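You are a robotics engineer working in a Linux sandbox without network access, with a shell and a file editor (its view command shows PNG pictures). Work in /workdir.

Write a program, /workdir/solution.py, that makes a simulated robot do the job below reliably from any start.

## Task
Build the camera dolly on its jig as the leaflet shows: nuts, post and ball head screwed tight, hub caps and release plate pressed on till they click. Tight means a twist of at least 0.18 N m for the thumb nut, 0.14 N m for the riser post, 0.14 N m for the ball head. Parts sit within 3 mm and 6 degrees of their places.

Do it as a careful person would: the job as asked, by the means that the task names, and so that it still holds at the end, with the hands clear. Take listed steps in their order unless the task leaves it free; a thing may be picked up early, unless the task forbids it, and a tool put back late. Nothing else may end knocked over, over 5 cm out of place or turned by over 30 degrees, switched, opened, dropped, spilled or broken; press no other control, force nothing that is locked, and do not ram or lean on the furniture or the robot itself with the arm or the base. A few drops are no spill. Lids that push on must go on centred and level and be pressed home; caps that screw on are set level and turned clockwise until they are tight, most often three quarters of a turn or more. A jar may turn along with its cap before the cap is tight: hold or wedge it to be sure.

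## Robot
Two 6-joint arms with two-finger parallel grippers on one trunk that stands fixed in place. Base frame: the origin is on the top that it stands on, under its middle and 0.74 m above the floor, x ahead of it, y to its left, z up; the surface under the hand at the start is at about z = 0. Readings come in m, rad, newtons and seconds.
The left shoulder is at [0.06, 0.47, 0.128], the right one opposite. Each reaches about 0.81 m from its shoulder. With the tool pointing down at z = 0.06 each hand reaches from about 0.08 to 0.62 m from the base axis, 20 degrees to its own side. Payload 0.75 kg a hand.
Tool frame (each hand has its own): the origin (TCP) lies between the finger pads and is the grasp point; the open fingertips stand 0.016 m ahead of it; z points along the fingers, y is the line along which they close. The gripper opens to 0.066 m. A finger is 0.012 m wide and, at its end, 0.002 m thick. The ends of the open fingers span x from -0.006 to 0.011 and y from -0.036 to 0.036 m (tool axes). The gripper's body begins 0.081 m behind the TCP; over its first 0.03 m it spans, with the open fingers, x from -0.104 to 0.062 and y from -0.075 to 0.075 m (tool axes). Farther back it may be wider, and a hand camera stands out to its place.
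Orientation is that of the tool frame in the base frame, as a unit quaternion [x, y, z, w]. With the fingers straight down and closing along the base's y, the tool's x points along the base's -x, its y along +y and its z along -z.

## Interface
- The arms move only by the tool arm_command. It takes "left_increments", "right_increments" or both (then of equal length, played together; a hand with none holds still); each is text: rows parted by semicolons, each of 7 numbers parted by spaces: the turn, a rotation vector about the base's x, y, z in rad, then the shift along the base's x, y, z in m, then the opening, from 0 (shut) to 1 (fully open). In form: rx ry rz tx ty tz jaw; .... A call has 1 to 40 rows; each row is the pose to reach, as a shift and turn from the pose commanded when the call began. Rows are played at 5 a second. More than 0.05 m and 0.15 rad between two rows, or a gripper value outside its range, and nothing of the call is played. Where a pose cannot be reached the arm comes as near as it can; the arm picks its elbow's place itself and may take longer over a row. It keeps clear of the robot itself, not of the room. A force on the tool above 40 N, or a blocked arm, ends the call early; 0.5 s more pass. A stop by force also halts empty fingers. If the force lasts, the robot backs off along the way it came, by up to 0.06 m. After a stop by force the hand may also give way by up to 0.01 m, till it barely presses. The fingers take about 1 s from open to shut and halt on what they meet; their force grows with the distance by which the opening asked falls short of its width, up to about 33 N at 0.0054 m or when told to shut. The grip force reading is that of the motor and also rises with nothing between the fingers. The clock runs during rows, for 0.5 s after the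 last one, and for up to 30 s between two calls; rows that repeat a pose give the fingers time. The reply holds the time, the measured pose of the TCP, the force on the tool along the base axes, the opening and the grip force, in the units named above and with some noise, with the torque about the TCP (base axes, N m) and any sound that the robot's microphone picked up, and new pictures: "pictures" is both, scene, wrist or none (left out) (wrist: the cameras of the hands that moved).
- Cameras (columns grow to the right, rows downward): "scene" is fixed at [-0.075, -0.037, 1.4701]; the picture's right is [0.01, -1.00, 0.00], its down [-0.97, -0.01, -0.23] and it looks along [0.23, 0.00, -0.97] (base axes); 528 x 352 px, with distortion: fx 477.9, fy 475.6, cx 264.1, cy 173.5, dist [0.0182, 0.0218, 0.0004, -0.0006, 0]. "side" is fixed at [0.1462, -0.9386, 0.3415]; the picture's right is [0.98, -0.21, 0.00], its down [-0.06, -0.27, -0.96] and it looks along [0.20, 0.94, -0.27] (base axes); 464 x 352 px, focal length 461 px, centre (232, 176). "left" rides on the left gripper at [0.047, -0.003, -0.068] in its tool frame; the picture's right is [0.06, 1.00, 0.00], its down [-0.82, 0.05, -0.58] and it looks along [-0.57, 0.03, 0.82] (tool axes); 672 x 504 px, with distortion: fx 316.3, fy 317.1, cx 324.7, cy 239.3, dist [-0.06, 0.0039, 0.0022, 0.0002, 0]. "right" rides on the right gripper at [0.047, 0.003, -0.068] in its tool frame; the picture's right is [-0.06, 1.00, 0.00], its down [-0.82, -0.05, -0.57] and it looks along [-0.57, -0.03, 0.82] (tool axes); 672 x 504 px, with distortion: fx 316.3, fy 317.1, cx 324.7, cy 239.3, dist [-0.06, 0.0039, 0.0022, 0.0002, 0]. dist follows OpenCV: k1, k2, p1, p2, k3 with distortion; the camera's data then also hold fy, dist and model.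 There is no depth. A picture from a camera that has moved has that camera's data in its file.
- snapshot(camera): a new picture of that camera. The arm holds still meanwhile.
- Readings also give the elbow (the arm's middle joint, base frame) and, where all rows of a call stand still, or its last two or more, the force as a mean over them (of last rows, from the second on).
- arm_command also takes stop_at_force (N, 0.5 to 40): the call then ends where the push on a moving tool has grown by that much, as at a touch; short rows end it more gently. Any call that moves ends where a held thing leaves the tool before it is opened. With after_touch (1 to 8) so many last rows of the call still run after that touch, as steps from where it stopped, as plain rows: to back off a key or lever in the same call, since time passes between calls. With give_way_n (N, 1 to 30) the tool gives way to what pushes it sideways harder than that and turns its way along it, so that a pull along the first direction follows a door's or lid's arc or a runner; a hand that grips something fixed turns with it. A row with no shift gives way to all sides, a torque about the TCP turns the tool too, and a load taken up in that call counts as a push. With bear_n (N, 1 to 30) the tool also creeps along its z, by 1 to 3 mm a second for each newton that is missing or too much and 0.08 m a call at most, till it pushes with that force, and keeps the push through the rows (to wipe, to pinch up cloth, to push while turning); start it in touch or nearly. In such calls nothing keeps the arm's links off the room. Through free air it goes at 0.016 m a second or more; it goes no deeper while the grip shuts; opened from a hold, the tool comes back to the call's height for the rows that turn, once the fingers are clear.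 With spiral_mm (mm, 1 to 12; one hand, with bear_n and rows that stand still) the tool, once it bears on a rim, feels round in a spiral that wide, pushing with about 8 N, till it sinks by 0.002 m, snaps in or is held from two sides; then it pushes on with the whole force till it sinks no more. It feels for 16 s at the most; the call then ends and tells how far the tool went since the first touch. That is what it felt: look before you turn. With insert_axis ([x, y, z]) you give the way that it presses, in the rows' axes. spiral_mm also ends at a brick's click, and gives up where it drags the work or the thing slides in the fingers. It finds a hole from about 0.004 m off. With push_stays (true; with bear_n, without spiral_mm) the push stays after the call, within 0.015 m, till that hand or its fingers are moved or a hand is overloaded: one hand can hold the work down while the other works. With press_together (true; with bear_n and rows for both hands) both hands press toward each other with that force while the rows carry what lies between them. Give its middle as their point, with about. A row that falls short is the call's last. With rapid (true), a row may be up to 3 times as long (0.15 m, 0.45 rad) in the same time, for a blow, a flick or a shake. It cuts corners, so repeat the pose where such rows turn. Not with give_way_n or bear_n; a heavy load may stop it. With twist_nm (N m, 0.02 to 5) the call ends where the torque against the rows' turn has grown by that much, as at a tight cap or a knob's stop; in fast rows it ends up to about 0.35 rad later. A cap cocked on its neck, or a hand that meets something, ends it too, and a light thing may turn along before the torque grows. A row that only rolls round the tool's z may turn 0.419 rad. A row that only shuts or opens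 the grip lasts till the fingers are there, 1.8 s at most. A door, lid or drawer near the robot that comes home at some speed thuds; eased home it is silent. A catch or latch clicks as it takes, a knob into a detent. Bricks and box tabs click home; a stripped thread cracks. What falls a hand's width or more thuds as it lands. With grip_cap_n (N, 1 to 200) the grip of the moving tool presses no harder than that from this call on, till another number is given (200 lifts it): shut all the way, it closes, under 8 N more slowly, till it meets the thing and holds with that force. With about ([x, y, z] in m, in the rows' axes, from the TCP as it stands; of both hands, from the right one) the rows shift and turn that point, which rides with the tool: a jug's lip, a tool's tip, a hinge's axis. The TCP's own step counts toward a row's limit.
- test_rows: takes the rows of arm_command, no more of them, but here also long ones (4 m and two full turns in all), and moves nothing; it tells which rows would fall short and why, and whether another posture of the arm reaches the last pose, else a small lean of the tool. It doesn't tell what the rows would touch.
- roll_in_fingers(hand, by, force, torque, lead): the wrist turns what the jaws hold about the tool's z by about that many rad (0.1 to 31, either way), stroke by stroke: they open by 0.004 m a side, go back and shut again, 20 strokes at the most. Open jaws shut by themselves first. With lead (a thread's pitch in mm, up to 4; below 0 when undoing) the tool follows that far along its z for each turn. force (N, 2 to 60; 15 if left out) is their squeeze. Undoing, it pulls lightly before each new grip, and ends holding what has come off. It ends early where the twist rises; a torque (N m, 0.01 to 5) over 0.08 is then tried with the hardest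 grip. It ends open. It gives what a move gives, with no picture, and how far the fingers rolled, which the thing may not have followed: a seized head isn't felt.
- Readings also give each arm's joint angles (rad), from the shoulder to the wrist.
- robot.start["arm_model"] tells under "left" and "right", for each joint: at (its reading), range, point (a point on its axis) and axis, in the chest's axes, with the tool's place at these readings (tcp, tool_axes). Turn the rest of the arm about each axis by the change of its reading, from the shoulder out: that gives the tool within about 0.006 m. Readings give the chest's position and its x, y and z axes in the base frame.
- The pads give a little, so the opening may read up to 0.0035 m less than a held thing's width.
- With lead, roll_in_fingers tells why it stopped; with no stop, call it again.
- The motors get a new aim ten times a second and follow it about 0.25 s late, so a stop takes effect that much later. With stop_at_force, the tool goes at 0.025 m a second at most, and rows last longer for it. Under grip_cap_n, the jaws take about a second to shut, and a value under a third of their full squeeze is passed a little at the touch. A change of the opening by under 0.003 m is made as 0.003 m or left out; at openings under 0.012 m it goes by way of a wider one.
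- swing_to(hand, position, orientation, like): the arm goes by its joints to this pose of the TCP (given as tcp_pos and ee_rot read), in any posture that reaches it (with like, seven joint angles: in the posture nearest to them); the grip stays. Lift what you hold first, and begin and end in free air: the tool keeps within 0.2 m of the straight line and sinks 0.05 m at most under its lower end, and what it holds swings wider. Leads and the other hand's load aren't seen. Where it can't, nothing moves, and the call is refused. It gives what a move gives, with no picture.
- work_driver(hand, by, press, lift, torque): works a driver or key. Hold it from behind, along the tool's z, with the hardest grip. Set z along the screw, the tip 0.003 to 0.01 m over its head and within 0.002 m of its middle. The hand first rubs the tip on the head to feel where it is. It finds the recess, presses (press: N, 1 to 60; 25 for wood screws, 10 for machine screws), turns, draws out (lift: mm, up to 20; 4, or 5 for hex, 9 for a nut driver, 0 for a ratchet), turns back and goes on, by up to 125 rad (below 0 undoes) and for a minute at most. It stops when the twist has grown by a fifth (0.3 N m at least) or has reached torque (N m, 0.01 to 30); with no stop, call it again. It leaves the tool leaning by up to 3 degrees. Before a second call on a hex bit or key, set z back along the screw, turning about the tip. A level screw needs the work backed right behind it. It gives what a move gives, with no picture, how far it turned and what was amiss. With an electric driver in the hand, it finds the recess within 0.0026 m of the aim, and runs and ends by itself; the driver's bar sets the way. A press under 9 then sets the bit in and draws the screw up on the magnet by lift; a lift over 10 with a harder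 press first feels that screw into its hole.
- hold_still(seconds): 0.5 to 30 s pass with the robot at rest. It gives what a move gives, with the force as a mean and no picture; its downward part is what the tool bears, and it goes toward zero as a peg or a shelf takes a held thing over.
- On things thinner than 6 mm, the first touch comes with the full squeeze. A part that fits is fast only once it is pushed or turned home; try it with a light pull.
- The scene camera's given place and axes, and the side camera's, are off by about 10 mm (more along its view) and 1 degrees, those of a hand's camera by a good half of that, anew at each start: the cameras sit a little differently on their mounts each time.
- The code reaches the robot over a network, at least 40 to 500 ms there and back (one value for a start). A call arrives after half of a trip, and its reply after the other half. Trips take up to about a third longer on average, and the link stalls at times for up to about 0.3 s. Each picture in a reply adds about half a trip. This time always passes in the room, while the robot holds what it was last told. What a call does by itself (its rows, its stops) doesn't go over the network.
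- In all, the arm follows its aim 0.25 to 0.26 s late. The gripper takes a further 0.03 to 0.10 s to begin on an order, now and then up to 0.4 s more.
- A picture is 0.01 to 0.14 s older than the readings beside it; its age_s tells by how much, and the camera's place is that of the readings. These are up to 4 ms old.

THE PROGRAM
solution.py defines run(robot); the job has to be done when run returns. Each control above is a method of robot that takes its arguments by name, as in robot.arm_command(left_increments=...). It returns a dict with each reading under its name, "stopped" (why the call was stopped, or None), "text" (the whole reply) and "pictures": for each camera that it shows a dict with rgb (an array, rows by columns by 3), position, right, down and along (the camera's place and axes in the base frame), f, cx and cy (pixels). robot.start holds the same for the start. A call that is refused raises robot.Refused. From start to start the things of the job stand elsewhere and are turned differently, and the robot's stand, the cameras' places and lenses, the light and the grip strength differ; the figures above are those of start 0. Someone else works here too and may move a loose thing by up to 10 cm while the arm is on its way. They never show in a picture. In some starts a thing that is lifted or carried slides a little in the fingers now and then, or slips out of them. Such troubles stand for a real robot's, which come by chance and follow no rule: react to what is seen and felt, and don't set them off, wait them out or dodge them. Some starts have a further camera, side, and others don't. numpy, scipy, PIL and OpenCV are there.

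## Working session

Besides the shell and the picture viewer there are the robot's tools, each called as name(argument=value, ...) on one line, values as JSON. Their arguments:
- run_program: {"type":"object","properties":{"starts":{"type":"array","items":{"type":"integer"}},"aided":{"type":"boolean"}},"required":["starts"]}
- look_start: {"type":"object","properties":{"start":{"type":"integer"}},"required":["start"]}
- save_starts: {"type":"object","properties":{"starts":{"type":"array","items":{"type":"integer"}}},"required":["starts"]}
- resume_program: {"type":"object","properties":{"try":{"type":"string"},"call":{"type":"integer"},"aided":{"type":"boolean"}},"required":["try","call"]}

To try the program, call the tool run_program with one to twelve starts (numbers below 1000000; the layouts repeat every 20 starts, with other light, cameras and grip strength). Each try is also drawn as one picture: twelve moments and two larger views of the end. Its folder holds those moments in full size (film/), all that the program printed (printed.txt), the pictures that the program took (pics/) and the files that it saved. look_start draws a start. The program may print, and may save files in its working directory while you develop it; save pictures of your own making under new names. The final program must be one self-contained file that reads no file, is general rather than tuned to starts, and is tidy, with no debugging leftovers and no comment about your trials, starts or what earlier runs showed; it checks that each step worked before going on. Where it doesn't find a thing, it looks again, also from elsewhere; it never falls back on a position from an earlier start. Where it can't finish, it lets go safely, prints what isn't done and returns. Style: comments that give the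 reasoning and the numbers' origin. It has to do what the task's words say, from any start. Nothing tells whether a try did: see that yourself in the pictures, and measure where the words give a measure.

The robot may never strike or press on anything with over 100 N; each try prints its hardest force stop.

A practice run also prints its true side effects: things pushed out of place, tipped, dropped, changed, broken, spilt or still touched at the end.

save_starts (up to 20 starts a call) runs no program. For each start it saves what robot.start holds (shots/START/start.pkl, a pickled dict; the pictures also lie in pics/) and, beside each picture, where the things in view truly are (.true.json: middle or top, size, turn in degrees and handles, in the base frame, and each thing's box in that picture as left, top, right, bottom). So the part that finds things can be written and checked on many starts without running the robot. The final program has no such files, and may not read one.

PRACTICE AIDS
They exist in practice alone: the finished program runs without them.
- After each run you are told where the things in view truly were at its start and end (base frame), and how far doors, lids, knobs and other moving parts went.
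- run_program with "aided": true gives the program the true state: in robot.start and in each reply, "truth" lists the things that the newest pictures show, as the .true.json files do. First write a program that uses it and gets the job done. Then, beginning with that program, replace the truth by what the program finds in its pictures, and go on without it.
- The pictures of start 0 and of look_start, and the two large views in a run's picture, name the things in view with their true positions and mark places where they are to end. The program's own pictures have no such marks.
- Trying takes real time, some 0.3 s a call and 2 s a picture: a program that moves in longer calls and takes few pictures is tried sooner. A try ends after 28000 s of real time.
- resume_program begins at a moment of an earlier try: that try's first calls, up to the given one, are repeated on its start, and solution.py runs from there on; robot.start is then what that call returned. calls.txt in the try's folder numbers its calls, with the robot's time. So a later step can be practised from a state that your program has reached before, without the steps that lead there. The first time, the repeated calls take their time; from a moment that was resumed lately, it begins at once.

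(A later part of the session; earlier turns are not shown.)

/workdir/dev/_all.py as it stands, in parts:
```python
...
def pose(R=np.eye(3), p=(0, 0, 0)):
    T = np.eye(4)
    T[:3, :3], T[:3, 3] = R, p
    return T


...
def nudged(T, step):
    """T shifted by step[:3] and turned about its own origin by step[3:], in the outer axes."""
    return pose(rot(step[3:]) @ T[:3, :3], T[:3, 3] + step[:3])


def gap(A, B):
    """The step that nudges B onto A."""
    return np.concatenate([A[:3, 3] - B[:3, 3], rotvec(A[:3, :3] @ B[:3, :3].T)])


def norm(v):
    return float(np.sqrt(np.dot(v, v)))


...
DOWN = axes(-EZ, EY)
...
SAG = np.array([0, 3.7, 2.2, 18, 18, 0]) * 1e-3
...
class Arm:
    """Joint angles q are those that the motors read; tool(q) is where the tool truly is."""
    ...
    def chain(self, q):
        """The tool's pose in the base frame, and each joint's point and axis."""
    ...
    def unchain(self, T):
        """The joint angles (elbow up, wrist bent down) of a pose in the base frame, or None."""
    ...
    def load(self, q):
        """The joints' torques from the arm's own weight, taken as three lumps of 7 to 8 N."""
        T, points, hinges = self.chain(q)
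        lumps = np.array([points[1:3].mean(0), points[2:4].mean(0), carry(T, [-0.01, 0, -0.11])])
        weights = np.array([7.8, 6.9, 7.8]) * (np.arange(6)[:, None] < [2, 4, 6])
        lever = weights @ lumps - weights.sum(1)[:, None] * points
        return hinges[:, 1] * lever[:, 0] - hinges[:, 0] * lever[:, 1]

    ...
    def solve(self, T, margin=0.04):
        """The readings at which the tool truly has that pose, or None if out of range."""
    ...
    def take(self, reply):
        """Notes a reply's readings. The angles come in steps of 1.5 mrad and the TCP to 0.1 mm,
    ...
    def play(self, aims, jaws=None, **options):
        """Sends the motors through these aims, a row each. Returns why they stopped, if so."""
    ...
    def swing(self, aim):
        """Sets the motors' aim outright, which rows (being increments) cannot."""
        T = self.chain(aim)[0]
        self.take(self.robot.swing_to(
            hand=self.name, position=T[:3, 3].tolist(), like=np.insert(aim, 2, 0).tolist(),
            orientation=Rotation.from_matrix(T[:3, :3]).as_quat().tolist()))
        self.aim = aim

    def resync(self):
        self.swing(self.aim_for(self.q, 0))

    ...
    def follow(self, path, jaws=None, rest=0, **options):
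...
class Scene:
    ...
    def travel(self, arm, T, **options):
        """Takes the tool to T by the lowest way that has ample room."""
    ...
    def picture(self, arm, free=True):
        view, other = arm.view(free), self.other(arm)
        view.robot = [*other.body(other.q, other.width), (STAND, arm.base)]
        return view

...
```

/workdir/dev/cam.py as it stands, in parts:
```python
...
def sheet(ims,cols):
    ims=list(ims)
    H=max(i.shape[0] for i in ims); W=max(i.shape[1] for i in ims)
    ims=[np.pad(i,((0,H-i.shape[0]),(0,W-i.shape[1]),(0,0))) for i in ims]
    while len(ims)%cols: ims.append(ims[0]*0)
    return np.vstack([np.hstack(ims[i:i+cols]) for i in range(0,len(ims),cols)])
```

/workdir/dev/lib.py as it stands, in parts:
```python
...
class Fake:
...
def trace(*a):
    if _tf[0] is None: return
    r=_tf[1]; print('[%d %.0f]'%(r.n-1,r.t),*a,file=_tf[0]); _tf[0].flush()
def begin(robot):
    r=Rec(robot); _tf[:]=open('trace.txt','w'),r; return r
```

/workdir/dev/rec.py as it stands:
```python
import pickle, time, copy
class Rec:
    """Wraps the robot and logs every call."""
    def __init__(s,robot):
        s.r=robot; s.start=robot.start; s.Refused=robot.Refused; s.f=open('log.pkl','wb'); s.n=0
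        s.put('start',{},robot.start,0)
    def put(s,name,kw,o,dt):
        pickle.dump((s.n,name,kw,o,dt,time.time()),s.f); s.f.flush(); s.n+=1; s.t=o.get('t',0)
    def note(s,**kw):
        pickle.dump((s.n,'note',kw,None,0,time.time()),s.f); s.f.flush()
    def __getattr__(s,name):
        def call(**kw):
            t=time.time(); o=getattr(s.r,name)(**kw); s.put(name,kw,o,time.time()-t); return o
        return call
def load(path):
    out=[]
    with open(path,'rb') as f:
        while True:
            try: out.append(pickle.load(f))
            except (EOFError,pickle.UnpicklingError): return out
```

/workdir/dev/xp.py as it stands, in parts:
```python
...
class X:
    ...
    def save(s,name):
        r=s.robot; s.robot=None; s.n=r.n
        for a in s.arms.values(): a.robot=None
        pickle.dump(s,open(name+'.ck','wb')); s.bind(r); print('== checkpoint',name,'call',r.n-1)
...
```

run_program(starts=[0,1,2,3,10,14,15,17])

```text
start 0: the program ran to its end; ended at 156 s after 76 calls; force stops 0; side effects: none; picture: runs/012_start0/film.png
truly, at the start (base frame, m): dolly axle middle [0.35, 0.089, 0.019], turned 161.0 degrees; skate wheel middle [0.32, 0.175, 0.037], turned 0.0 degrees; skate wheel middle [0.32, -0.125, 0.037], turned 0.0 degrees; dolly axle middle [0.433, -0.2, 0.019], turned -132.0 degrees; skate wheel middle [0.32, 0.245, 0.037], turned 0.0 degrees; skate wheel middle [0.32, -0.195, 0.037], turned 0.0 degrees; thumb nut middle [0.188, 0.256, 0.018], turned 120.0 degrees; hub cap middle [0.235, 0.175, 0.019], turned 19.0 degrees; hub cap middle [0.235, -0.125, 0.019], turned 19.0 degrees; thumb nut middle [0.291, -0.383, 0.012], turned 86.0 degrees; hub cap middle [0.235, 0.245, 0.019], turned 19.0 degrees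; hub cap middle [0.235, -0.195, 0.019], turned 19.0 degrees; riser post middle [0.439, 0.389, 0.024], turned 122.0 degrees; ball head middle [0.494, -0.363, 0.023], turned -126.0 degrees; release plate middle [0.148, -0.149, 0.007], turned 2.0 degrees; dolly deck middle [0.315, 0.025, 0.051], turned -90.0 degrees
truly, at the end (base frame, m): dolly axle middle [0.35, 0.089, 0.019], turned 161.0 degrees; skate wheel middle [0.32, 0.175, 0.037], turned 0.0 degrees; skate wheel middle [0.32, -0.125, 0.037], turned 0.0 degrees; dolly axle middle [0.433, -0.2, 0.019], turned -132.0 degrees; skate wheel middle [0.32, 0.245, 0.037], turned 0.0 degrees; skate wheel middle [0.32, -0.195, 0.037], turned 0.0 degrees; thumb nut middle [0.188, 0.256, 0.018], turned 120.0 degrees; hub cap middle [0.235, 0.175, 0.019], turned 19.0 degrees; hub cap middle [0.235, -0.125, 0.019], turned 19.0 degrees; thumb nut middle [0.291, -0.383, 0.012], turned 86.0 degrees; hub cap middle [0.235, 0.245, 0.019], turned 19.0 degrees; hub cap middle [0.235, -0.195, 0.019], turned 19.0 degrees; riser post middle [0.439, 0.389, 0.024], turned 122.0 degrees; ball head middle [0.494, -0.363, 0.023], turned -126.0 degrees; release plate middle [0.148, -0.149, 0.007], turned 2.0 degrees; dolly deck middle [0.315, 0.025, 0.051], turned -90.0 degrees

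start 1: the program ran to its end; ended at 169 s after 78 calls; force stops 0; side effects: none; picture: runs/012_start1/film.png
truly, at the start (base frame, m): dolly axle middle [0.452, 0.173, 0.019], turned -108.0 degrees; skate wheel middle [0.32, 0.175, 0.037], turned 0.0 degrees; skate wheel middle [0.32, -0.125, 0.037], turned 0.0 degrees; dolly axle middle [0.474, -0.298, 0.015], turned 113.0 degrees; skate wheel middle [0.32, 0.245, 0.037], turned 0.0 degrees; skate wheel middle [0.32, -0.195, 0.037], turned 0.0 degrees; thumb nut middle [0.185, 0.282, 0.018], turned -119.0 degrees; hub cap middle [0.235, 0.175, 0.019], turned 19.0 degrees; hub cap middle [0.235, -0.125, 0.019], turned 19.0 degrees; thumb nut middle [0.306, -0.325, 0.018], turned -122.0 degrees; hub cap middle [0.235, 0.245, 0.019], turned 19.0 degrees; hub cap middle [0.235, -0.195, 0.019], turned 19.0 degrees; riser post middle [0.274, 0.304, 0.024], turned -79.0 degrees; ball head middle [0.372, -0.371, 0.029], turned 167.0 degrees; release plate middle [0.143, -0.078, 0.007], turned -139.0 degrees; dolly deck middle [0.315, 0.025, 0.051], turned -90.0 degrees
truly, at the end (base frame, m): dolly axle middle [0.452, 0.173, 0.019], turned -108.0 degrees; skate wheel middle [0.32, 0.175, 0.037], turned 0.0 degrees; skate wheel middle [0.32, -0.125, 0.037], turned 0.0 degrees; dolly axle middle [0.474, -0.298, 0.015], turned 113.0 degrees; skate wheel middle [0.32, 0.245, 0.037], turned 0.0 degrees; skate wheel middle [0.32, -0.195, 0.037], turned 0.0 degrees; thumb nut middle [0.185, 0.282, 0.018], turned -119.0 degrees; hub cap middle [0.235, 0.175, 0.019], turned 19.0 degrees; hub cap middle [0.235, -0.125, 0.019], turned 19.0 degrees; thumb nut middle [0.306, -0.325, 0.018],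 turned -122.0 degrees; hub cap middle [0.235, 0.245, 0.019], turned 19.0 degrees; hub cap middle [0.235, -0.195, 0.019], turned 19.0 degrees; riser post middle [0.274, 0.304, 0.024], turned -79.0 degrees; ball head middle [0.372, -0.371, 0.029], turned 167.0 degrees; release plate middle [0.143, -0.078, 0.007], turned -139.0 degrees; dolly deck middle [0.315, 0.025, 0.051], turned -90.0 degrees

start 2: the program ran to its end; ended at 151 s after 68 calls; force stops 0; side effects: none; picture: runs/012_start2/film.png
truly, at the start (base frame, m): dolly axle middle [0.47, 0.094, 0.019], turned 27.0 degrees; skate wheel middle [0.37, 0.125, 0.037], turned 0.0 degrees; skate wheel middle [0.37, -0.175, 0.037], turned 0.0 degrees; dolly axle middle [0.465, -0.215, 0.019], turned -90.0 degrees; skate wheel middle [0.37, 0.195, 0.037], turned 0.0 degrees; skate wheel middle [0.37, -0.245, 0.037], turned 0.0 degrees; thumb nut middle [0.393, 0.39, 0.014], turned 5.0 degrees; hub cap middle [0.285, 0.125, 0.019], turned 19.0 degrees; hub cap middle [0.285, -0.175, 0.019], turned 19.0 degrees; thumb nut middle [0.388, -0.438, 0.014], turned 4.0 degrees; hub cap middle [0.285, 0.195, 0.019], turned 19.0 degrees; hub cap middle [0.285, -0.245, 0.019], turned 19.0 degrees; riser post middle [0.463, 0.34, 0.024], turned 59.0 degrees; ball head middle [0.524, -0.245, 0.025], turned -84.0 degrees; release plate middle [0.25, -0.107, 0.018], turned -137.0 degrees; dolly deck middle [0.365, -0.025, 0.051], turned -90.0 degrees
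truly, at the end (base frame, m): dolly axle middle [0.47, 0.094, 0.019], turned 27.0 degrees; skate wheel middle [0.37, 0.125, 0.037], turned 0.0 degrees; skate wheel middle [0.37, -0.175, 0.037], turned 0.0 degrees; dolly axle middle [0.465, -0.215, 0.019], turned -90.0 degrees; skate wheel middle [0.37, 0.195, 0.037], turned 0.0 degrees; skate wheel middle [0.37, -0.245, 0.037], turned 0.0 degrees; thumb nut middle [0.393, 0.39, 0.014], turned 5.0 degrees; hub cap middle [0.285, 0.125, 0.019], turned 19.0 degrees; hub cap middle [0.285, -0.175, 0.019], turned 19.0 degrees; thumb nut middle [0.388, -0.438, 0.014], turned 4.0 degrees; hub cap middle [0.285, 0.195, 0.019], turned 19.0 degrees; hub cap middle [0.285, -0.245, 0.019], turned 19.0 degrees; riser post middle [0.463, 0.34, 0.024], turned 59.0 degrees; ball head middle [0.524, -0.245, 0.025], turned -84.0 degrees; release plate middle [0.25, -0.107, 0.018], turned -137.0 degrees; dolly deck middle [0.365, -0.025, 0.051], turned -90.0 degrees

start 3: the program ran to its end; ended at 174 s after 78 calls; force stops 0; side effects: none; picture: runs/012_start3/film.png
truly, at the start (base frame, m): dolly axle middle [0.464, 0.234, 0.018], turned -155.0 degrees; skate wheel middle [0.32, 0.125, 0.037], turned 0.0 degrees; skate wheel middle [0.32, -0.175, 0.037], turned 0.0 degrees; dolly axle middle [0.375, -0.416, 0.019], turned -81.0 degrees; skate wheel middle [0.32, 0.195, 0.037], turned 0.0 degrees; skate wheel middle [0.32, -0.245, 0.037], turned 0.0 degrees; thumb nut middle [0.274, 0.255, 0.018], turned 99.0 degrees; hub cap middle [0.235, 0.125, 0.019], turned 19.0 degrees; hub cap middle [0.235, -0.175, 0.019], turned 19.0 degrees; thumb nut middle [0.43, -0.433, 0.012], turned 2.0 degrees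; hub cap middle [0.235, 0.195, 0.019], turned 19.0 degrees; hub cap middle [0.235, -0.245, 0.019], turned 19.0 degrees; riser post middle [0.249, 0.325, 0.024], turned -156.0 degrees; ball head middle [0.504, -0.285, 0.02], turned -108.0 degrees; release plate middle [0.241, -0.298, 0.018], turned 100.0 degrees; dolly deck middle [0.315, -0.025, 0.051], turned -90.0 degrees
truly, at the end (base frame, m): dolly axle middle [0.464, 0.234, 0.018], turned -155.0 degrees; skate wheel middle [0.32, 0.125, 0.037], turned 0.0 degrees; skate wheel middle [0.32, -0.175, 0.037], turned 0.0 degrees; dolly axle middle [0.375, -0.416, 0.019], turned -81.0 degrees; skate wheel middle [0.32, 0.195, 0.037], turned 0.0 degrees; skate wheel middle [0.32, -0.245, 0.037], turned 0.0 degrees; thumb nut middle [0.274, 0.255, 0.018], turned 99.0 degrees; hub cap middle [0.235, 0.125, 0.019], turned 19.0 degrees; hub cap middle [0.235, -0.175, 0.019], turned 19.0 degrees; thumb nut middle [0.43, -0.433, 0.012], turned 2.0 degrees; hub cap middle [0.235, 0.195, 0.019], turned 19.0 degrees; hub cap middle [0.235, -0.245, 0.019], turned 19.0 degrees; riser post middle [0.249, 0.325, 0.024], turned -156.0 degrees; ball head middle [0.504, -0.285, 0.02], turned -108.0 degrees; release plate middle [0.241, -0.298, 0.018], turned 100.0 degrees; dolly deck middle [0.315, -0.025, 0.051], turned -90.0 degrees

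start 10: the program ran to its end; ended at 158 s after 76 calls; force stops 0; side effects: none; picture: runs/012_start10/film.png
truly, at the start (base frame, m): dolly axle middle [0.307, 0.104, 0.019], turned 160.0 degrees; skate wheel middle [0.32, 0.175, 0.037], turned 0.0 degrees; skate wheel middle [0.32, -0.125, 0.037], turned 0.0 degrees; dolly axle middle [0.423, -0.26, 0.019], turned 179.0 degrees; skate wheel middle [0.32, 0.245, 0.037], turned 0.0 degrees; skate wheel middle [0.32, -0.195, 0.037], turned 0.0 degrees; thumb nut middle [0.436, 0.417, 0.018], turned -142.0 degrees; hub cap middle [0.235, 0.175, 0.019], turned 19.0 degrees; hub cap middle [0.235, -0.125, 0.019], turned 19.0 degrees; thumb nut middle [0.342, -0.408, 0.007], turned -5.0 degrees; hub cap middle [0.235, 0.245, 0.019], turned 19.0 degrees; hub cap middle [0.235, -0.195, 0.019], turned 19.0 degrees; riser post middle [0.31, 0.415, 0.024], turned -132.0 degrees; ball head middle [0.446, -0.35, 0.031], turned 39.0 degrees; release plate middle [0.166, -0.271, 0.017], turned 124.0 degrees; dolly deck middle [0.315, 0.025, 0.051], turned -90.0 degrees
truly, at the end (base frame, m): dolly axle middle [0.307, 0.104, 0.019], turned 160.0 degrees; skate wheel middle [0.32, 0.175, 0.037], turned 0.0 degrees; skate wheel middle [0.32, -0.125, 0.037], turned 0.0 degrees; dolly axle middle [0.423, -0.26, 0.019], turned 179.0 degrees; skate wheel middle [0.32, 0.245, 0.037], turned 0.0 degrees; skate wheel middle [0.32, -0.195, 0.037], turned 0.0 degrees; thumb nut middle [0.436, 0.417, 0.018], turned -142.0 degrees; hub cap middle [0.235, 0.175, 0.019], turned 19.0 degrees; hub cap middle [0.235, -0.125, 0.019], turned 19.0 degrees; thumb nut middle [0.342, -0.408, 0.007], turned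 -5.0 degrees; hub cap middle [0.235, 0.245, 0.019], turned 19.0 degrees; hub cap middle [0.235, -0.195, 0.019], turned 19.0 degrees; riser post middle [0.31, 0.415, 0.024], turned -132.0 degrees; ball head middle [0.446, -0.35, 0.031], turned 39.0 degrees; release plate middle [0.166, -0.271, 0.017], turned 124.0 degrees; dolly deck middle [0.315, 0.025, 0.051], turned -90.0 degrees

start 14: the program ran to its end; ended at 162 s after 68 calls; force stops 0; side effects: none; picture: runs/012_start14/film.png
truly, at the start (base frame, m): dolly axle middle [0.477, -0.048, 0.011], turned 97.0 degrees; skate wheel middle [0.32, 0.175, 0.037], turned 0.0 degrees; skate wheel middle [0.32, -0.125, 0.037], turned 0.0 degrees; dolly axle middle [0.51, -0.248, 0.011], turned -9.0 degrees; skate wheel middle [0.32, 0.245, 0.037], turned 0.0 degrees; skate wheel middle [0.32, -0.195, 0.037], turned 0.0 degrees; thumb nut middle [0.308, 0.39, 0.018], turned 159.0 degrees; hub cap middle [0.235, 0.175, 0.019], turned 19.0 degrees; hub cap middle [0.235, -0.125, 0.019], turned 19.0 degrees; thumb nut middle [0.41, -0.386, 0.009], turned -102.0 degrees; hub cap middle [0.235, 0.245, 0.019], turned 19.0 degrees; hub cap middle [0.235, -0.195, 0.019], turned 19.0 degrees; riser post middle [0.184, 0.162, 0.024], turned 52.0 degrees; ball head middle [0.489, -0.343, 0.02], turned -8.0 degrees; release plate middle [0.255, -0.267, 0.018], turned -143.0 degrees; dolly deck middle [0.315, 0.025, 0.051], turned -90.0 degrees
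truly, at the end (base frame, m): dolly axle middle [0.477, -0.048, 0.011], turned 97.0 degrees; skate wheel middle [0.32, 0.175, 0.037], turned 0.0 degrees; skate wheel middle [0.32, -0.125, 0.037], turned 0.0 degrees; dolly axle middle [0.51, -0.248, 0.011], turned -9.0 degrees; skate wheel middle [0.32, 0.245, 0.037], turned 0.0 degrees; skate wheel middle [0.32, -0.195, 0.037], turned 0.0 degrees; thumb nut middle [0.308, 0.39, 0.018], turned 159.0 degrees; hub cap middle [0.235, 0.175, 0.019], turned 19.0 degrees; hub cap middle [0.235, -0.125, 0.019], turned 19.0 degrees; thumb nut middle [0.41, -0.386, 0.009], turned -102.0 degrees; hub cap middle [0.235, 0.245, 0.019], turned 19.0 degrees; hub cap middle [0.235, -0.195, 0.019], turned 19.0 degrees; riser post middle [0.184, 0.162, 0.024], turned 52.0 degrees; ball head middle [0.489, -0.343, 0.02], turned -8.0 degrees; release plate middle [0.255, -0.267, 0.018], turned -143.0 degrees; dolly deck middle [0.315, 0.025, 0.051], turned -90.0 degrees

start 15: the program ran to its end; ended at 156 s after 76 calls; force stops 0; side effects: none; picture: runs/012_start15/film.png
truly, at the start (base frame, m): dolly axle middle [0.371, 0.086, 0.019], turned 1.0 degrees; skate wheel middle [0.32, 0.175, 0.037], turned 0.0 degrees; skate wheel middle [0.32, -0.125, 0.037], turned 0.0 degrees; dolly axle middle [0.404, -0.226, 0.019], turned 104.0 degrees; skate wheel middle [0.32, 0.245, 0.037], turned 0.0 degrees; skate wheel middle [0.32, -0.195, 0.037], turned 0.0 degrees; thumb nut middle [0.173, 0.244, 0.018], turned -21.0 degrees; hub cap middle [0.235, 0.175, 0.019], turned 19.0 degrees; hub cap middle [0.235, -0.125, 0.019], turned 19.0 degrees; thumb nut middle [0.422, -0.389, 0.007], turned -32.0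 degrees; hub cap middle [0.235, 0.245, 0.019], turned 19.0 degrees; hub cap middle [0.235, -0.195, 0.019], turned 19.0 degrees; riser post middle [0.21, 0.356, 0.024], turned 105.0 degrees; ball head middle [0.493, -0.227, 0.02], turned 81.0 degrees; release plate middle [0.212, -0.311, 0.018], turned -49.0 degrees; dolly deck middle [0.315, 0.025, 0.051], turned -90.0 degrees
truly, at the end (base frame, m): dolly axle middle [0.371, 0.086, 0.019], turned 1.0 degrees; skate wheel middle [0.32, 0.175, 0.037], turned 0.0 degrees; skate wheel middle [0.32, -0.125, 0.037], turned 0.0 degrees; dolly axle middle [0.404, -0.226, 0.019], turned 104.0 degrees; skate wheel middle [0.32, 0.245, 0.037], turned 0.0 degrees; skate wheel middle [0.32, -0.195, 0.037], turned 0.0 degrees; thumb nut middle [0.173, 0.244, 0.018], turned -21.0 degrees; hub cap middle [0.235, 0.175, 0.019], turned 19.0 degrees; hub cap middle [0.235, -0.125, 0.019], turned 19.0 degrees; thumb nut middle [0.422, -0.389, 0.007], turned -32.0 degrees; hub cap middle [0.235, 0.245, 0.019], turned 19.0 degrees; hub cap middle [0.235, -0.195, 0.019], turned 19.0 degrees; riser post middle [0.21, 0.356, 0.024], turned 105.0 degrees; ball head middle [0.493, -0.227, 0.02], turned 81.0 degrees; release plate middle [0.212, -0.311, 0.018], turned -49.0 degrees; dolly deck middle [0.315, 0.025, 0.051], turned -90.0 degrees

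start 17: the program ran to its end; ended at 141 s after 67 calls; force stops 0; side effects: none; picture: runs/012_start17/film.png
truly, at the start (base frame, m): dolly axle middle [0.433, 0.152, 0.019], turned -153.0 degrees; skate wheel middle [0.32, 0.075, 0.037], turned 0.0 degrees; skate wheel middle [0.32, -0.225, 0.037], turned 0.0 degrees; dolly axle middle [0.486, -0.443, 0.008], turned -79.0 degrees; skate wheel middle [0.32, 0.145, 0.037], turned 0.0 degrees; skate wheel middle [0.32, -0.295, 0.037], turned 0.0 degrees; thumb nut middle [0.469, 0.219, 0.012], turned 172.0 degrees; hub cap middle [0.235, 0.075, 0.019], turned 19.0 degrees; hub cap middle [0.235, -0.225, 0.019], turned 19.0 degrees; thumb nut middle [0.334, -0.333, 0.018], turned -177.0 degrees; hub cap middle [0.235, 0.145, 0.019], turned 19.0 degrees; hub cap middle [0.235, -0.295, 0.019], turned 19.0 degrees; riser post middle [0.385, 0.272, 0.024], turned 28.0 degrees; ball head middle [0.363, -0.411, 0.031], turned 25.0 degrees; release plate middle [0.167, -0.263, 0.017], turned 158.0 degrees; dolly deck middle [0.315, -0.075, 0.051], turned -90.0 degrees
truly, at the end (base frame, m): dolly axle middle [0.433, 0.152, 0.019], turned -153.0 degrees; skate wheel middle [0.32, 0.075, 0.037], turned 0.0 degrees; skate wheel middle [0.32, -0.225, 0.037], turned 0.0 degrees; dolly axle middle [0.486, -0.443, 0.008], turned -79.0 degrees; skate wheel middle [0.32, 0.145, 0.037], turned 0.0 degrees; skate wheel middle [0.32, -0.295, 0.037], turned 0.0 degrees; thumb nut middle [0.469, 0.219, 0.012], turned 172.0 degrees; hub cap middle [0.235, 0.075, 0.019], turned 19.0 degrees; hub cap middle [0.235, -0.225, 0.019], turned 19.0 degrees; thumb nut middle [0.334, -0.333, 0.018], turned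 -177.0 degrees; hub cap middle [0.235, 0.145, 0.019], turned 19.0 degrees; hub cap middle [0.235, -0.295, 0.019], turned 19.0 degrees; riser post middle [0.385, 0.272, 0.024], turned 28.0 degrees; ball head middle [0.363, -0.411, 0.031], turned 25.0 degrees; release plate middle [0.167, -0.263, 0.017], turned 158.0 degrees; dolly deck middle [0.315, -0.075, 0.051], turned -90.0 degrees
```

```bash
cd /workdir; cut -c1-110 runs/012_start2/trace.txt | head -32; cat runs/012_start*/trace.txt | grep "  on" | awk '{print}' | sed 's/.*on//' | python -c "
import sys,numpy as np
A=np.array([[float(x) for x in l.strip()[1:-1].split()] for l in sys.stdin]); print(len(A),A.std(0).round(2),np.abs(A).max(0))"; grep -c False runs/012_start*/trace.txt | tr '\n' ' '
```

```text
[16 67] [np.True_, np.True_, np.True_, np.True_, np.True_, np.True_, np.True_, np.True_, np.True_, np.True_, n
[17 74] right [-0.068, 0, 0.1] [1.08 0.50 1.20 0.06 1.36 1.08]
[19 76] arrive [-0.19  1.35 -1.06] [ 1.75  4.89 -4.68 -0.41 -0.27 -1.36]
[21 78] arrive [-2.76  0.04 -0.19] [ 3.90 -3.33  6.27  2.66 -1.74  0.64]
[23 80] arrive [0.82 0.22 1.31] [-1.13  0.09 -4.60 -0.36  3.16  1.64]
[25 82] arrive [ 1.32 -0.13 -0.43] [-1.46  3.73 -4.82 -2.47  3.15 -3.36]
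[26 84]    on [-0.06  0.00  0.52  0.32  0.92 -8.16]
[27 88] right [0.068, 0, 0.1] [ 0.86  0.90  0.48  0.07  1.68 -1.14]
[29 90] arrive [-0.51  2.05  1.21] [  3.85   6.93 -17.39  -2.47   7.08   2.12]
[31 92] arrive [ 1.53 -0.11  3.07] [-2.15 -3.64 -3.31 -0.15 -0.80 -3.88]
[33 95] arrive [-0.49  0.74  1.22] [-0.07 -7.75 10.80  4.21 -8.88  2.12]
[35 97] arrive [ 1.12 -0.29 -1.62] [-0.94  5.68 -5.46 -2.39  1.16 -1.88]
[36 98]    on [-0.77 -0.41  0.65 -0.95  6.68  1.27]
[38 110] right [0.068, -0.09, 0.075] [0.55 0.36 1.69 0.64 0.81 1.79]
[40 112] arrive [0.63 0.54 0.25] [ 1.63 -0.07 -1.14 -3.38 -3.83  1.28]
[42 114] arrive [0.85 0.96 1.35] [-0.29 -0.14 -3.01  3.62 -0.72  3.28]
[44 116] arrive [-2.24 -0.49 -1.73] [ 2.62 -1.99  8.30 -1.24 -3.43  1.28]
[46 118] arrive [ 1.28  0.55 -0.60] [-2.72  6.47 -7.22  5.38  4.82 -5.72]
[47 120]    on [-0.98 -0.56 -0.65 -1.46 -2.83 -0.52]
[49 126] left [-0.068, 0, 0.1] [ 1.13  0.76  0.75 -0.00  1.62  1.13]
[51 128] arrive [ 2.36  0.44 -0.73] [-3.82 -0.84  3.97 -1.03 -6.87 -0.95]
[53 130] arrive [ 0.54  1.81 -1.75] [-2.04  2.75  0.80 -0.75  5.23 -2.95]
[55 132] arrive [-2.59  0.16  3.49] [  3.58 -17.22  19.84   1.47 -11.32   4.05]
[57 135] arrive [ 0.10  0.59 -0.21] [ -0.30   6.81 -11.77  -0.85  13.02  -0.95]
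[58 136]    on [-1.46 -1.18 -0.42  0.90  3.72  1.91]
[58 136] no
[59 141] left [0.068, 0.09, 0.075] [0.65 0.49 1.48 0.53 0.91 1.94]
[61 143] arrive [0.78 0.24 1.30] [-1.11 -3.26  2.15  1.17 -3.81 -0.38]
[63 145] arrive [ 0.16 -1.06 -0.56] [-0.27  1.90  1.00  8.06 -4.79 -5.38]
[65 147] arrive [-0.90 -0.84 -0.43] [ 2.18  0.17  1.48  1.11 -2.14 -0.38]
[67 149] arrive [ 0.10 -0.42  0.80] [  1.42   3.19 -10.55  -8.13  11.02   9.62]
[68 151]    on [-0.32  0.48  0.71  0.82  2.23 -1.25]
46 [0.69 0.63 1.41 2.48 2.26 2.2 ] [1.97 1.36 5.1  6.42 6.68 8.16]
runs/012_start0/trace.txt:0 runs/012_start1/trace.txt:0 runs/012_start10/trace.txt:1 runs/012_start14/trace.txt:0 runs/012_start15/trace.txt:0 runs/012_start17/trace.txt:0 runs/012_start2/trace.txt:0 runs/012_start3/trace.txt:0 
```

```bash
cd /workdir/dev; cat > f1.py <<'E'
from lib import *
import sys
def track(run):
    log=load(run+'/log.pkl'); st=log[0][3]; arms={h:Arm(Fake(st),h) for h in ('left','right')}; cmd={}; out=[]
    for n,name,kw,o,dt,tm in log[1:]:
        if name=='swing_to':
            cmd[kw['hand']]=pose(Rotation.from_quat(kw['orientation']).as_matrix(),kw['position']); arms[kw['hand']].take(o)
        if name=='arm_command':
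            h='left' if 'left_increments' in kw else 'right'; a=arms[h]; R=np.array([[float(x) for x in r.split()] for r in kw[h+'_increments'].split(';')])
            aims=np.array([a.unchain(nudged(cmd[h],np.r_[r[3:6],r[:3]])) for r in R]); a0=a.unchain(cmd[h]); cmd[h]=nudged(cmd[h],np.r_[R[-1,3:6],R[-1,:3]]); q0=a.q; a.take(o)
            out.append(dict(n=n,h=h,a0=a0,aims=aims,q0=q0,q=a.q,load=a.load(a.q)))
    return out
if __name__=='__main__':
    D=track('../runs/012_start2'); np.set_printoptions(precision=1)
    for d in D:
        if 17<=d['n']<=26 or 49<=d['n']<=58:
            print(d['n'],len(d['aims']),'daim',' '.join('%6.1f'%x for x in (d['aims'][-1]-d['a0'])*1e3),'| dq',' '.join('%6.1f'%x for x in (d['q']-d['q0'])*1e3),'| lag',' '.join('%5.1f'%x for x in (d['aims'][-1]-d['q']+SAG*d['load'])*1e3))
    import itertools
    D=[d for s in (0,1,2,3,10,14,15,17) for d in track('../runs/012_start%d'%s)]; pickle.dump(D,open('F.pkl','wb'))
    ims=[]
    for j in range(6):
        im=np.zeros((300,300,3),np.uint8); im[150]=im[:,150]=70; im[[100,200]]=40
        for d in D:
            dq=(d['q']-d['q0'])[j]*1e3; lag=(d['aims'][-1]-d['q']+SAG*d['load'])[j]*1e3
            cv2.circle(im,(int(150+np.sign(dq)*np.log1p(abs(dq))*22),int(150-lag*5)),1,(255,255,0) if d['h']=='left' else (0,255,255),-1)
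        ims.append(im)
    save('a',sheet(ims,3))
E
python f1.py
```

```text
17 28 daim  823.5  932.1 -981.3 -424.5  412.1 -1139.7 | dq  821.0  917.3 -963.3 -423.9  396.8 -1125.0 | lag   4.0  23.8 -12.4  -0.6   8.1  -6.7
18 1 daim  -12.6    7.5   50.3   -5.3  -46.0   17.0 | dq   -6.4   12.0   26.1   -5.1  -35.0    3.0 | lag  -2.1  19.4  11.8  -0.7  -2.9   7.4
19 3 daim   13.0    5.6   17.7   11.1  -23.3  -17.0 | dq    8.6    7.7   13.8    6.9  -21.5   -5.0 | lag   2.3  17.4  15.7   3.4  -4.7  -4.6
20 1 daim  -14.6  -54.5  -35.5  -10.7   33.6   18.2 | dq  -10.1  -18.3  -11.9   -4.0   24.2   10.0 | lag  -2.2 -19.0  -7.9  -3.2   4.7   3.6
21 3 daim   13.0   50.1   39.7   11.1  -33.3  -17.0 | dq   12.2   10.0   22.8    7.1  -25.7   -8.0 | lag  -1.5  21.1   8.9   0.7  -3.0  -5.4
22 1 daim  -16.5  -47.1  -45.3  -13.5   34.9   16.4 | dq  -10.8   -7.5  -28.2   -9.9   30.1   12.0 | lag  -7.1 -18.5  -8.2  -2.7   1.8  -1.0
23 3 daim   13.0   50.1   39.7   11.1  -33.3  -17.0 | dq    5.8   10.9   17.3    6.9  -25.2  -11.0 | lag   0.0  20.8  14.2   1.3  -6.3  -7.0
24 1 daim  -12.0  -50.2  -35.6  -10.7   30.5   15.5 | dq   -7.8   -5.6  -28.7  -10.5   31.7    6.0 | lag  -4.1 -23.8   7.4   1.3  -7.5   2.5
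25 3 daim   13.0   50.1   39.7   11.1  -33.3  -17.0 | dq    7.5    9.2   28.5    8.4  -31.7  -11.0 | lag   1.4  17.1  18.5   3.8  -9.2  -3.5
26 3 daim   -2.6    2.9   21.1   -0.8  -25.8    9.0 | dq    1.2    2.1   20.4    3.5  -24.5   11.0 | lag  -2.4  17.8  19.1  -0.5 -10.5  -5.5
49 17 daim  663.3 1076.8 -1327.5 -352.0  685.8 -1311.2 | dq  663.3 1055.9 -1318.6 -345.8  678.6 -1302.0 | lag   0.9  21.7   1.2  -1.8   1.6  -7.9
50 1 daim    5.2  -55.4   67.3   10.7  -52.6   -5.1 | dq    5.4   -1.5   35.7    4.8  -31.6   -8.0 | lag   0.8 -32.2  32.8   4.0 -19.5  -5.1
51 3 daim  -13.0   53.1   26.4  -11.1  -26.5   17.0 | dq  -12.1   -4.1   52.1   -5.0  -47.9    5.0 | lag  -0.2  24.9   7.0  -2.0   1.9   6.9
52 1 daim   16.4  -52.4  -52.0   12.0   42.7  -16.1 | dq    6.7   -4.8  -36.6   11.2   41.3   -9.0 | lag   9.6 -22.7  -8.4  -1.3   3.2  -0.2
53 3 daim  -13.0   53.1   48.4  -11.1  -36.5   17.0 | dq   -4.9    8.4   33.4  -11.0  -29.2    7.0 | lag   1.5  22.1   6.6  -1.3  -4.2   9.8
54 2 daim   14.8  -55.6  -49.1   11.7   31.8  -14.3 | dq   13.6  -22.2  -19.5    4.8   18.0   -3.0 | lag   2.7 -11.5 -22.9   5.5  10.0  -1.5
55 3 daim  -13.0   53.1   48.4  -11.1  -36.5   17.0 | dq   -8.0    2.2   38.6   -2.6  -34.5   10.0 | lag  -2.3  39.4 -13.1  -2.9   7.9   5.5
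56 1 daim    9.6    4.0  -57.4    9.7   45.5  -20.6 | dq    6.9    4.7  -40.9   -0.0   40.2   -7.0 | lag   0.3  38.7 -29.6   6.9  13.1  -8.2
57 3 daim  -12.8    5.0   48.4  -11.1  -36.5   17.0 | dq  -10.8   19.3    9.3   -2.3  -15.9    2.0 | lag  -1.6  24.6   9.5  -1.9  -7.7   6.8
58 3 daim    4.2  -20.2   33.3    3.8  -34.6   -5.1 | dq    2.5   -0.5   28.3    3.8  -33.4    5.0 | lag   0.1   4.9  14.5  -2.0  -8.8  -3.3
```

View /workdir/v/a.png

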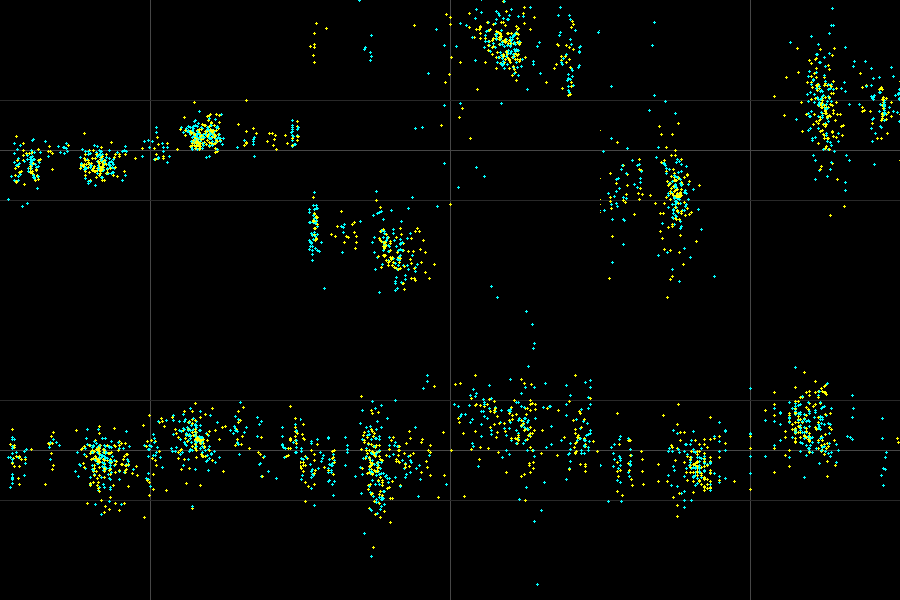

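```bash
cd /workdir/dev; cat > f2.py <<'E'
from lib import *
D=pickle.load(open('F.pkl','rb')); st=pickle.load(open('../shots/0/start.pkl','rb')); arms={h:Arm(Fake(st),h) for h in ('left','right')}
rows=[]
for i,d in enumerate(D):
    a=arms[d['h']]; dq=d['q']-d['q0']
    if len(d['aims'])>4 : d['e']=None; continue
    T,pts,hs=a.chain(d['q']); J=np.r_[np.cross(hs,T[:3,3]-pts).T,hs.T]
    d['J']=J; d['s']=np.sign(dq); d['ok']=np.abs(dq).min()>0.002; d['lag']=d['aims'][-1]-d['q']; rows.append(d)
G=[d for d in rows if d['ok']]
# regress friction and sag in cartesian space
A=np.concatenate([np.c_[d['J']*d['s'],d['J'][:,1:3]*(d['s']*np.abs(d['load']))[1:3],-d['J'][:,1:5]*d['load'][1:5]]*np.r_[1,1,1,.3,.3,.3][:,None] for d in G]); b=np.concatenate([d['J']@d['lag']*np.r_[1,1,1,.3,.3,.3] for d in G])
x=np.linalg.lstsq(A,b,rcond=None)[0]; print(x*1e3); r=(b-A@x).reshape(-1,6)/np.r_[1,1,1,.3,.3,.3]*1e3; print(len(G),r.std(0)); print(np.corrcoef(r.T))
rj=np.array([np.linalg.solve(d['J'],e) for d,e in zip(G,r)]); print('joint',rj.std(0)); print(np.corrcoef(rj.T))
el=np.array([d['q'][2] for d in G])
for lo,hi in ((0,.7),(.7,1.1),(1.1,1.5),(1.5,3)):
    m=(el>lo)&(el<=hi); print(lo,m.sum(),r[m].std(0),rj[m].std(0))
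for k in (1,2,3):
    P=np.array([np.r_[r[i],r[i+k]] for i in range(len(G)-k) if G[i+k]['n']==G[i]['n']+k]); print('auto',k,len(P),np.corrcoef(P.T).diagonal(6))
for n in (1,3):
    m=np.array([len(d['aims'])==n for d in G]); print('rows',n,r[m].std(0))
E
python f2.py
```

```text
[ 2.90 18.96 35.45  2.07  2.75  3.65  0.14 -8.38  3.51  2.10 13.15  4.06]
284 [0.76 0.72 3.39 5.82 3.85 2.54]
[[ 1.00 -0.04  0.09 -0.06 -0.14  0.03]
 [-0.04  1.00  0.02  0.29  0.04 -0.01]
 [ 0.09  0.02  1.00  0.08 -0.81 -0.10]
 [-0.06  0.29  0.08  1.00 -0.06 -0.01]
 [-0.14  0.04 -0.81 -0.06  1.00  0.10]
 [ 0.03 -0.01 -0.10 -0.01  0.10  1.00]]
joint [1.66 7.92 8.74 3.14 5.81 3.70]
[[ 1.00 -0.05  0.02 -0.40 -0.05  0.56]
 [-0.05  1.00 -0.65  0.08  0.58 -0.02]
 [ 0.02 -0.65  1.00 -0.03 -0.90 -0.03]
 [-0.40  0.08 -0.03  1.00 -0.02 -0.62]
 [-0.05  0.58 -0.90 -0.02  1.00  0.01]
 [ 0.56 -0.02 -0.03 -0.62  0.01  1.00]]
0 50 [0.62 0.84 5.35 8.36 5.57 1.89] [ 1.36 13.75 17.22  2.12 10.22  2.48]
0.7 73 [0.82 0.85 4.67 8.02 4.81 2.58] [1.66 9.53 7.27 1.69 4.77 2.81]
1.1 61 [0.73 0.66 1.06 2.80 1.61 2.61] [1.55 2.63 4.75 2.34 4.35 3.45]
1.5 100 [0.76 0.58 0.96 2.90 2.75 2.63] [1.79 2.40 3.60 4.36 3.82 4.73]
auto 1 189 [ 0.35  0.31 -0.17 -0.18 -0.11  0.05]
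auto 2 130 [0.33 0.24 0.15 0.06 0.11 0.06]
auto 3 86 [-0.09 -0.02 -0.18 -0.22 -0.07  0.19]
rows 1 [0.80 0.74 2.13 4.20 3.12 2.80]
rows 3 [0.74 0.70 4.20 6.89 4.41 2.29]
```

```bash
cd /workdir; cat > solution.py <<'E'
import sys; sys.path.insert(0,'/workdir/dev')
from lib import *
def run(robot):
    robot=begin(robot); s=Scene(robot); a=s.arms[0]
    [s.picture(a) for a in s.arms]; a.resync()
    T=pose(DOWN,[-0.05,0.2,0.12]); s.travel(a,T); q=a.solve(T); last=[a.q]
    def say(tag):
        trace(tag,'dq',(a.q-last[0])*1e3,'lag',(a.aim-a.q+SAG*a.load(a.q))*1e3,'F',a.force,np.array(a.reply['left_moment'])); last[0]=a.q
    for n in (1,1,1,3,3,3,10,10,10): a.play([a.aim]*n); say('still%d'%n)
    for n in (1,2,3): a.take(robot.hold_still(seconds=1)); say('hold')
    e=np.array([1,1,1,1,1,1])*1e-4
    for k in range(6): a.play([a.aim+e*(-1)**k]*4); say('tiny')
    for k in range(5): a.swing(a.aim); a.take(robot.hold_still(seconds=1)); say('swing')
    A=a.aim.copy(); d=np.array([.03,.06,.06,.04,.04,.04])
    for k in range(6): a.play([A-d/2,A-d,A-d,A-d*.7,A-d*.4,A-d*.2,A-d*.1,A]); say('runup')
    for k in range(6): a.play([A-d/2,A-d,A-d,A-d*.7,A-d*.4,A-d*.2,A-d*.1,A,A,A,A]); say('runup+3')
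    for k in range(6): a.play([A-d/2,A-d]); a.swing(A); say('byswing')
    for k in range(6): a.play([A-d/2,A-d,A-d*.5,A-d*.3]); a.play([A-d*.2,A-d*.1,A],stop_at_force=30); say('force')
E
```

```text
(no output)
```

run_program(starts=[0])

```text
start 0: the program ran to its end; ended at 98 s after 66 calls; force stops 0; side effects: none; picture: runs/013_start0/film.png
truly, at the start (base frame, m): dolly axle middle [0.35, 0.089, 0.019], turned 161.0 degrees; skate wheel middle [0.32, 0.175, 0.037], turned 0.0 degrees; skate wheel middle [0.32, -0.125, 0.037], turned 0.0 degrees; dolly axle middle [0.433, -0.2, 0.019], turned -132.0 degrees; skate wheel middle [0.32, 0.245, 0.037], turned 0.0 degrees; skate wheel middle [0.32, -0.195, 0.037], turned 0.0 degrees; thumb nut middle [0.188, 0.256, 0.018], turned 120.0 degrees; hub cap middle [0.235, 0.175, 0.019], turned 19.0 degrees; hub cap middle [0.235, -0.125, 0.019], turned 19.0 degrees; thumb nut middle [0.291, -0.383, 0.012], turned 86.0 degrees; hub cap middle [0.235, 0.245, 0.019], turned 19.0 degrees; hub cap middle [0.235, -0.195, 0.019], turned 19.0 degrees; riser post middle [0.439, 0.389, 0.024], turned 122.0 degrees; ball head middle [0.494, -0.363, 0.023], turned -126.0 degrees; release plate middle [0.148, -0.149, 0.007], turned 2.0 degrees; dolly deck middle [0.315, 0.025, 0.051], turned -90.0 degrees
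truly, at the end (base frame, m): dolly axle middle [0.35, 0.089, 0.019], turned 161.0 degrees; skate wheel middle [0.32, 0.175, 0.037], turned 0.0 degrees; skate wheel middle [0.32, -0.125, 0.037], turned 0.0 degrees; dolly axle middle [0.433, -0.2, 0.019], turned -132.0 degrees; skate wheel middle [0.32, 0.245, 0.037], turned 0.0 degrees; skate wheel middle [0.32, -0.195, 0.037], turned 0.0 degrees; thumb nut middle [0.188, 0.256, 0.018], turned 120.0 degrees; hub cap middle [0.235, 0.175, 0.019], turned 19.0 degrees; hub cap middle [0.235, -0.125, 0.019], turned 19.0 degrees; thumb nut middle [0.291, -0.383, 0.012], turned 86.0 degrees; hub cap middle [0.235, 0.245, 0.019], turned 19.0 degrees; hub cap middle [0.235, -0.195, 0.019], turned 19.0 degrees; riser post middle [0.439, 0.389, 0.024], turned 122.0 degrees; ball head middle [0.494, -0.363, 0.023], turned -126.0 degrees; release plate middle [0.148, -0.149, 0.007], turned 2.0 degrees; dolly deck middle [0.315, 0.025, 0.051], turned -90.0 degrees
```

```bash
cd /workdir; python - <<'E'
import re
for l in open('runs/013_start0/trace.txt'):
    tag=l.split()[2]; v=[[float(x) for x in m.split()] for m in re.findall(r'\[([^\]]*)\]',l)[1:]]
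    print('%-8s'%tag,'dq',' '.join('%.0f'%x for x in v[0]),'lag',' '.join('%.1f'%x for x in v[1]),'F',*v[2])
E
```

```text
still1   dq -0 -2 3 -0 -2 0 lag -2.8 -13.5 9.4 -1.6 -4.9 1.4 F 3.3 -4.9 0.4
still1   dq 0 -0 1 0 -0 0 lag -2.8 -13.3 8.8 -1.6 -4.8 1.4 F 4.0 -5.1 0.8
still1   dq 0 -1 0 0 1 0 lag -2.8 -12.6 8.5 -1.6 -5.4 1.4 F 3.4 -4.1 0.1
still3   dq -0 -1 1 -0 -0 0 lag -2.7 -11.9 7.6 -1.6 -5.2 1.4 F 3.0 -4.9 0.3
still3   dq -0 -1 1 -0 -2 0 lag -2.6 -11.1 6.2 -1.5 -3.4 1.4 F 2.6 -4.4 0.3
still3   dq -0 -0 0 -0 0 0 lag -2.5 -10.8 5.8 -1.4 -3.8 1.4 F 3.0 -3.9 -1.5
still10  dq 0 -1 1 0 -1 0 lag -2.6 -10.1 4.5 -1.5 -2.5 1.4 F 2.7 -4.3 -0.4
still10  dq -1 -0 0 1 0 0 lag -2.1 -9.6 4.2 -2.2 -3.0 1.4 F 2.1 -3.6 0.3
still10  dq -1 -1 1 1 -1 0 lag -1.3 -8.5 3.4 -3.0 -2.4 1.4 F 2.3 -2.1 0.2
hold     dq 0 -1 1 -0 -1 0 lag -1.3 -7.8 2.8 -3.0 -1.1 1.4 F 1.2 -2.5 -0.1
hold     dq -0 -0 0 -0 0 0 lag -1.2 -7.5 2.7 -2.9 -1.4 1.4 F 0.9 -2.4 -1.2
hold     dq 0 -1 0 -0 -0 0 lag -1.2 -6.7 2.3 -2.9 -0.9 1.4 F 2.8 -2.3 -0.6
tiny     dq 0 0 0 0 0 0 lag -1.1 -6.6 2.4 -2.8 -0.8 1.5 F 0.8 -2.1 -0.3
tiny     dq -0 -1 0 -0 0 0 lag -0.9 -6.0 2.2 -2.7 -1.4 1.4 F 1.7 -1.2 -0.2
tiny     dq -0 -0 0 -0 0 0 lag -0.7 -5.6 2.3 -2.5 -1.5 1.5 F 0.7 -1.8 -0.1
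tiny     dq 0 0 0 0 0 -1 lag -0.8 -5.7 2.2 -2.6 -1.6 2.4 F 0.9 -2.8 0.4
tiny     dq -0 -1 1 -0 -1 0 lag -0.5 -4.7 1.4 -2.4 -0.8 2.5 F 1.4 -1.0 -0.5
tiny     dq -0 -0 -0 -0 0 0 lag -0.3 -4.5 1.3 -2.4 -1.0 2.4 F 1.1 -1.7 -1.3
swing    dq -1 -0 -0 1 0 0 lag 0.7 -4.1 1.4 -3.0 -1.2 2.4 F 0.2 -1.9 -0.6
swing    dq -0 -0 0 -0 -1 0 lag 0.8 -3.7 1.3 -2.9 -0.5 2.4 F 0.1 -0.1 0.3
swing    dq 0 -1 -0 0 -1 0 lag 0.4 -2.7 1.4 -3.1 0.1 2.4 F -0.2 -1.4 0.0
swing    dq -0 0 -1 -0 0 0 lag 0.4 -2.9 2.0 -3.1 -0.0 2.4 F 1.2 -0.5 -0.2
swing    dq -0 -0 -0 -0 0 0 lag 0.6 -2.5 2.3 -3.0 -0.1 2.4 F 0.8 -1.0 -0.6
runup    dq -4 -17 -4 -2 -6 -4 lag 4.7 14.7 6.8 -1.4 6.4 6.4 F 1.7 -0.4 1.9
runup    dq 2 -2 -1 -6 -1 2 lag 2.6 16.2 8.2 4.7 7.3 4.4 F 1.7 -0.9 1.3
runup    dq -2 -0 -0 4 1 -2 lag 4.7 16.6 8.3 0.7 6.1 6.4 F -0.3 0.6 1.7
runup    dq 2 2 -4 -0 3 2 lag 2.9 14.2 12.2 0.8 2.9 4.4 F 0.8 0.0 2.2
runup    dq -4 1 2 0 3 -4 lag 6.8 13.0 9.9 0.8 0.2 8.4 F 0.6 1.3 0.6
runup    dq 5 -2 5 -2 -9 7 lag 1.4 14.5 4.7 2.6 9.4 1.4 F 1.0 0.0 2.1
runup+3  dq -3 2 -5 0 5 -5 lag 4.4 12.9 9.7 2.5 4.2 6.4 F -0.1 0.4 1.3
runup+3  dq -0 -2 3 2 0 0 lag 4.6 14.4 6.2 0.6 4.1 6.4 F 0.4 0.0 2.3
runup+3  dq 2 2 -1 -0 0 2 lag 2.9 12.4 7.5 0.8 3.6 4.4 F 0.6 1.4 1.7
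runup+3  dq -1 -1 -1 -4 -5 0 lag 4.2 13.3 8.5 4.4 8.9 4.4 F 1.4 -0.9 1.8
runup+3  dq 6 4 -3 1 8 3 lag -1.9 9.8 11.8 3.0 0.3 1.4 F 1.2 1.1 0.8
runup+3  dq -9 -0 0 4 -2 -5 lag 7.1 10.2 11.6 -1.1 2.5 6.4 F 1.3 -1.5 1.9
byswing  dq 3 -4 -2 -6 -1 2 lag 4.3 14.0 13.6 4.5 3.5 4.4 F 0.8 -1.9 2.5
byswing  dq 2 1 1 -1 -2 2 lag 2.5 13.3 12.8 5.7 5.4 2.4 F 0.8 -0.1 1.4
byswing  dq -2 -7 6 3 -4 -6 lag 4.5 19.7 7.2 2.6 9.7 8.4 F -0.4 -0.5 1.3
byswing  dq -4 5 -5 4 3 -1 lag 8.2 15.0 12.0 -1.7 6.3 9.4 F 1.2 -1.3 2.0
byswing  dq 4 1 0 -2 -0 3 lag 4.5 14.5 11.7 0.6 6.5 6.4 F 1.6 -0.2 3.0
byswing  dq 0 -2 2 -2 -4 -2 lag 4.2 16.8 9.9 2.4 10.1 8.4 F 0.7 -0.6 1.9
force    dq 3 -1 1 -0 4 4 lag 1.5 18.2 8.6 2.6 5.9 4.4 F 0.8 -0.2 2.1
force    dq -5 5 -2 2 -1 2 lag 6.5 12.9 10.2 0.6 6.5 2.4 F 0.4 -0.2 2.6
force    dq 4 -4 1 -2 0 3 lag 2.5 16.6 9.5 2.6 6.3 -0.6 F 1.8 -0.4 1.9
force    dq -2 4 -4 2 4 -7 lag 4.1 12.2 13.3 0.3 2.3 6.4 F 0.9 -0.3 2.2
force    dq -0 -5 4 -0 -2 -3 lag 4.6 16.7 9.7 0.6 4.3 9.4 F 1.3 -0.2 2.5
force    dq 3 -0 1 -2 -2 5 lag 1.1 17.0 8.7 2.4 6.0 4.4 F 0.4 -0.2 2.4
```

```bash
cd /workdir; cat > solution.py <<'E'
import sys; sys.path.insert(0,'/workdir/dev')
from lib import *
def run(robot):
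    robot=begin(robot); s=Scene(robot); a=s.arms[0]
    [s.picture(a) for a in s.arms]; a.resync()
    T=pose(DOWN,[-0.05,0.25,0.22]); s.travel(a,T); A=a.aim.copy(); d=np.array([1,.6,-.6,.8,.8,1.]); d/=norm(gap(a.chain(A+d*1e-3)[0],a.chain(A)[0])[:3])*1e6
    for size,rows,n in ((0.15,1,20),(0.3,1,20),(0.6,1,20),(1.2,1,20),(2.5,1,20),(5,1,14),(0.3,8,14),(0.1,10,14),(0.04,20,10)):
        a.follow([A-d*60]); a.play([a.aim+d*k*6 for k in (1,2,3)]); E=[]
        for k in range(n):
            a.play([a.aim+d*size*(j+1) for j in range(rows)]); E.append(gap(a.chain(a.aim)[0],a.chain(a.q)[0])*1e3)
        E=np.array(E); print(size,rows,'diff std',np.diff(E,axis=0).std(0),'std',E.std(0)); trace(size,rows,'\n',E.T)
E
```

```text
(no output)
```

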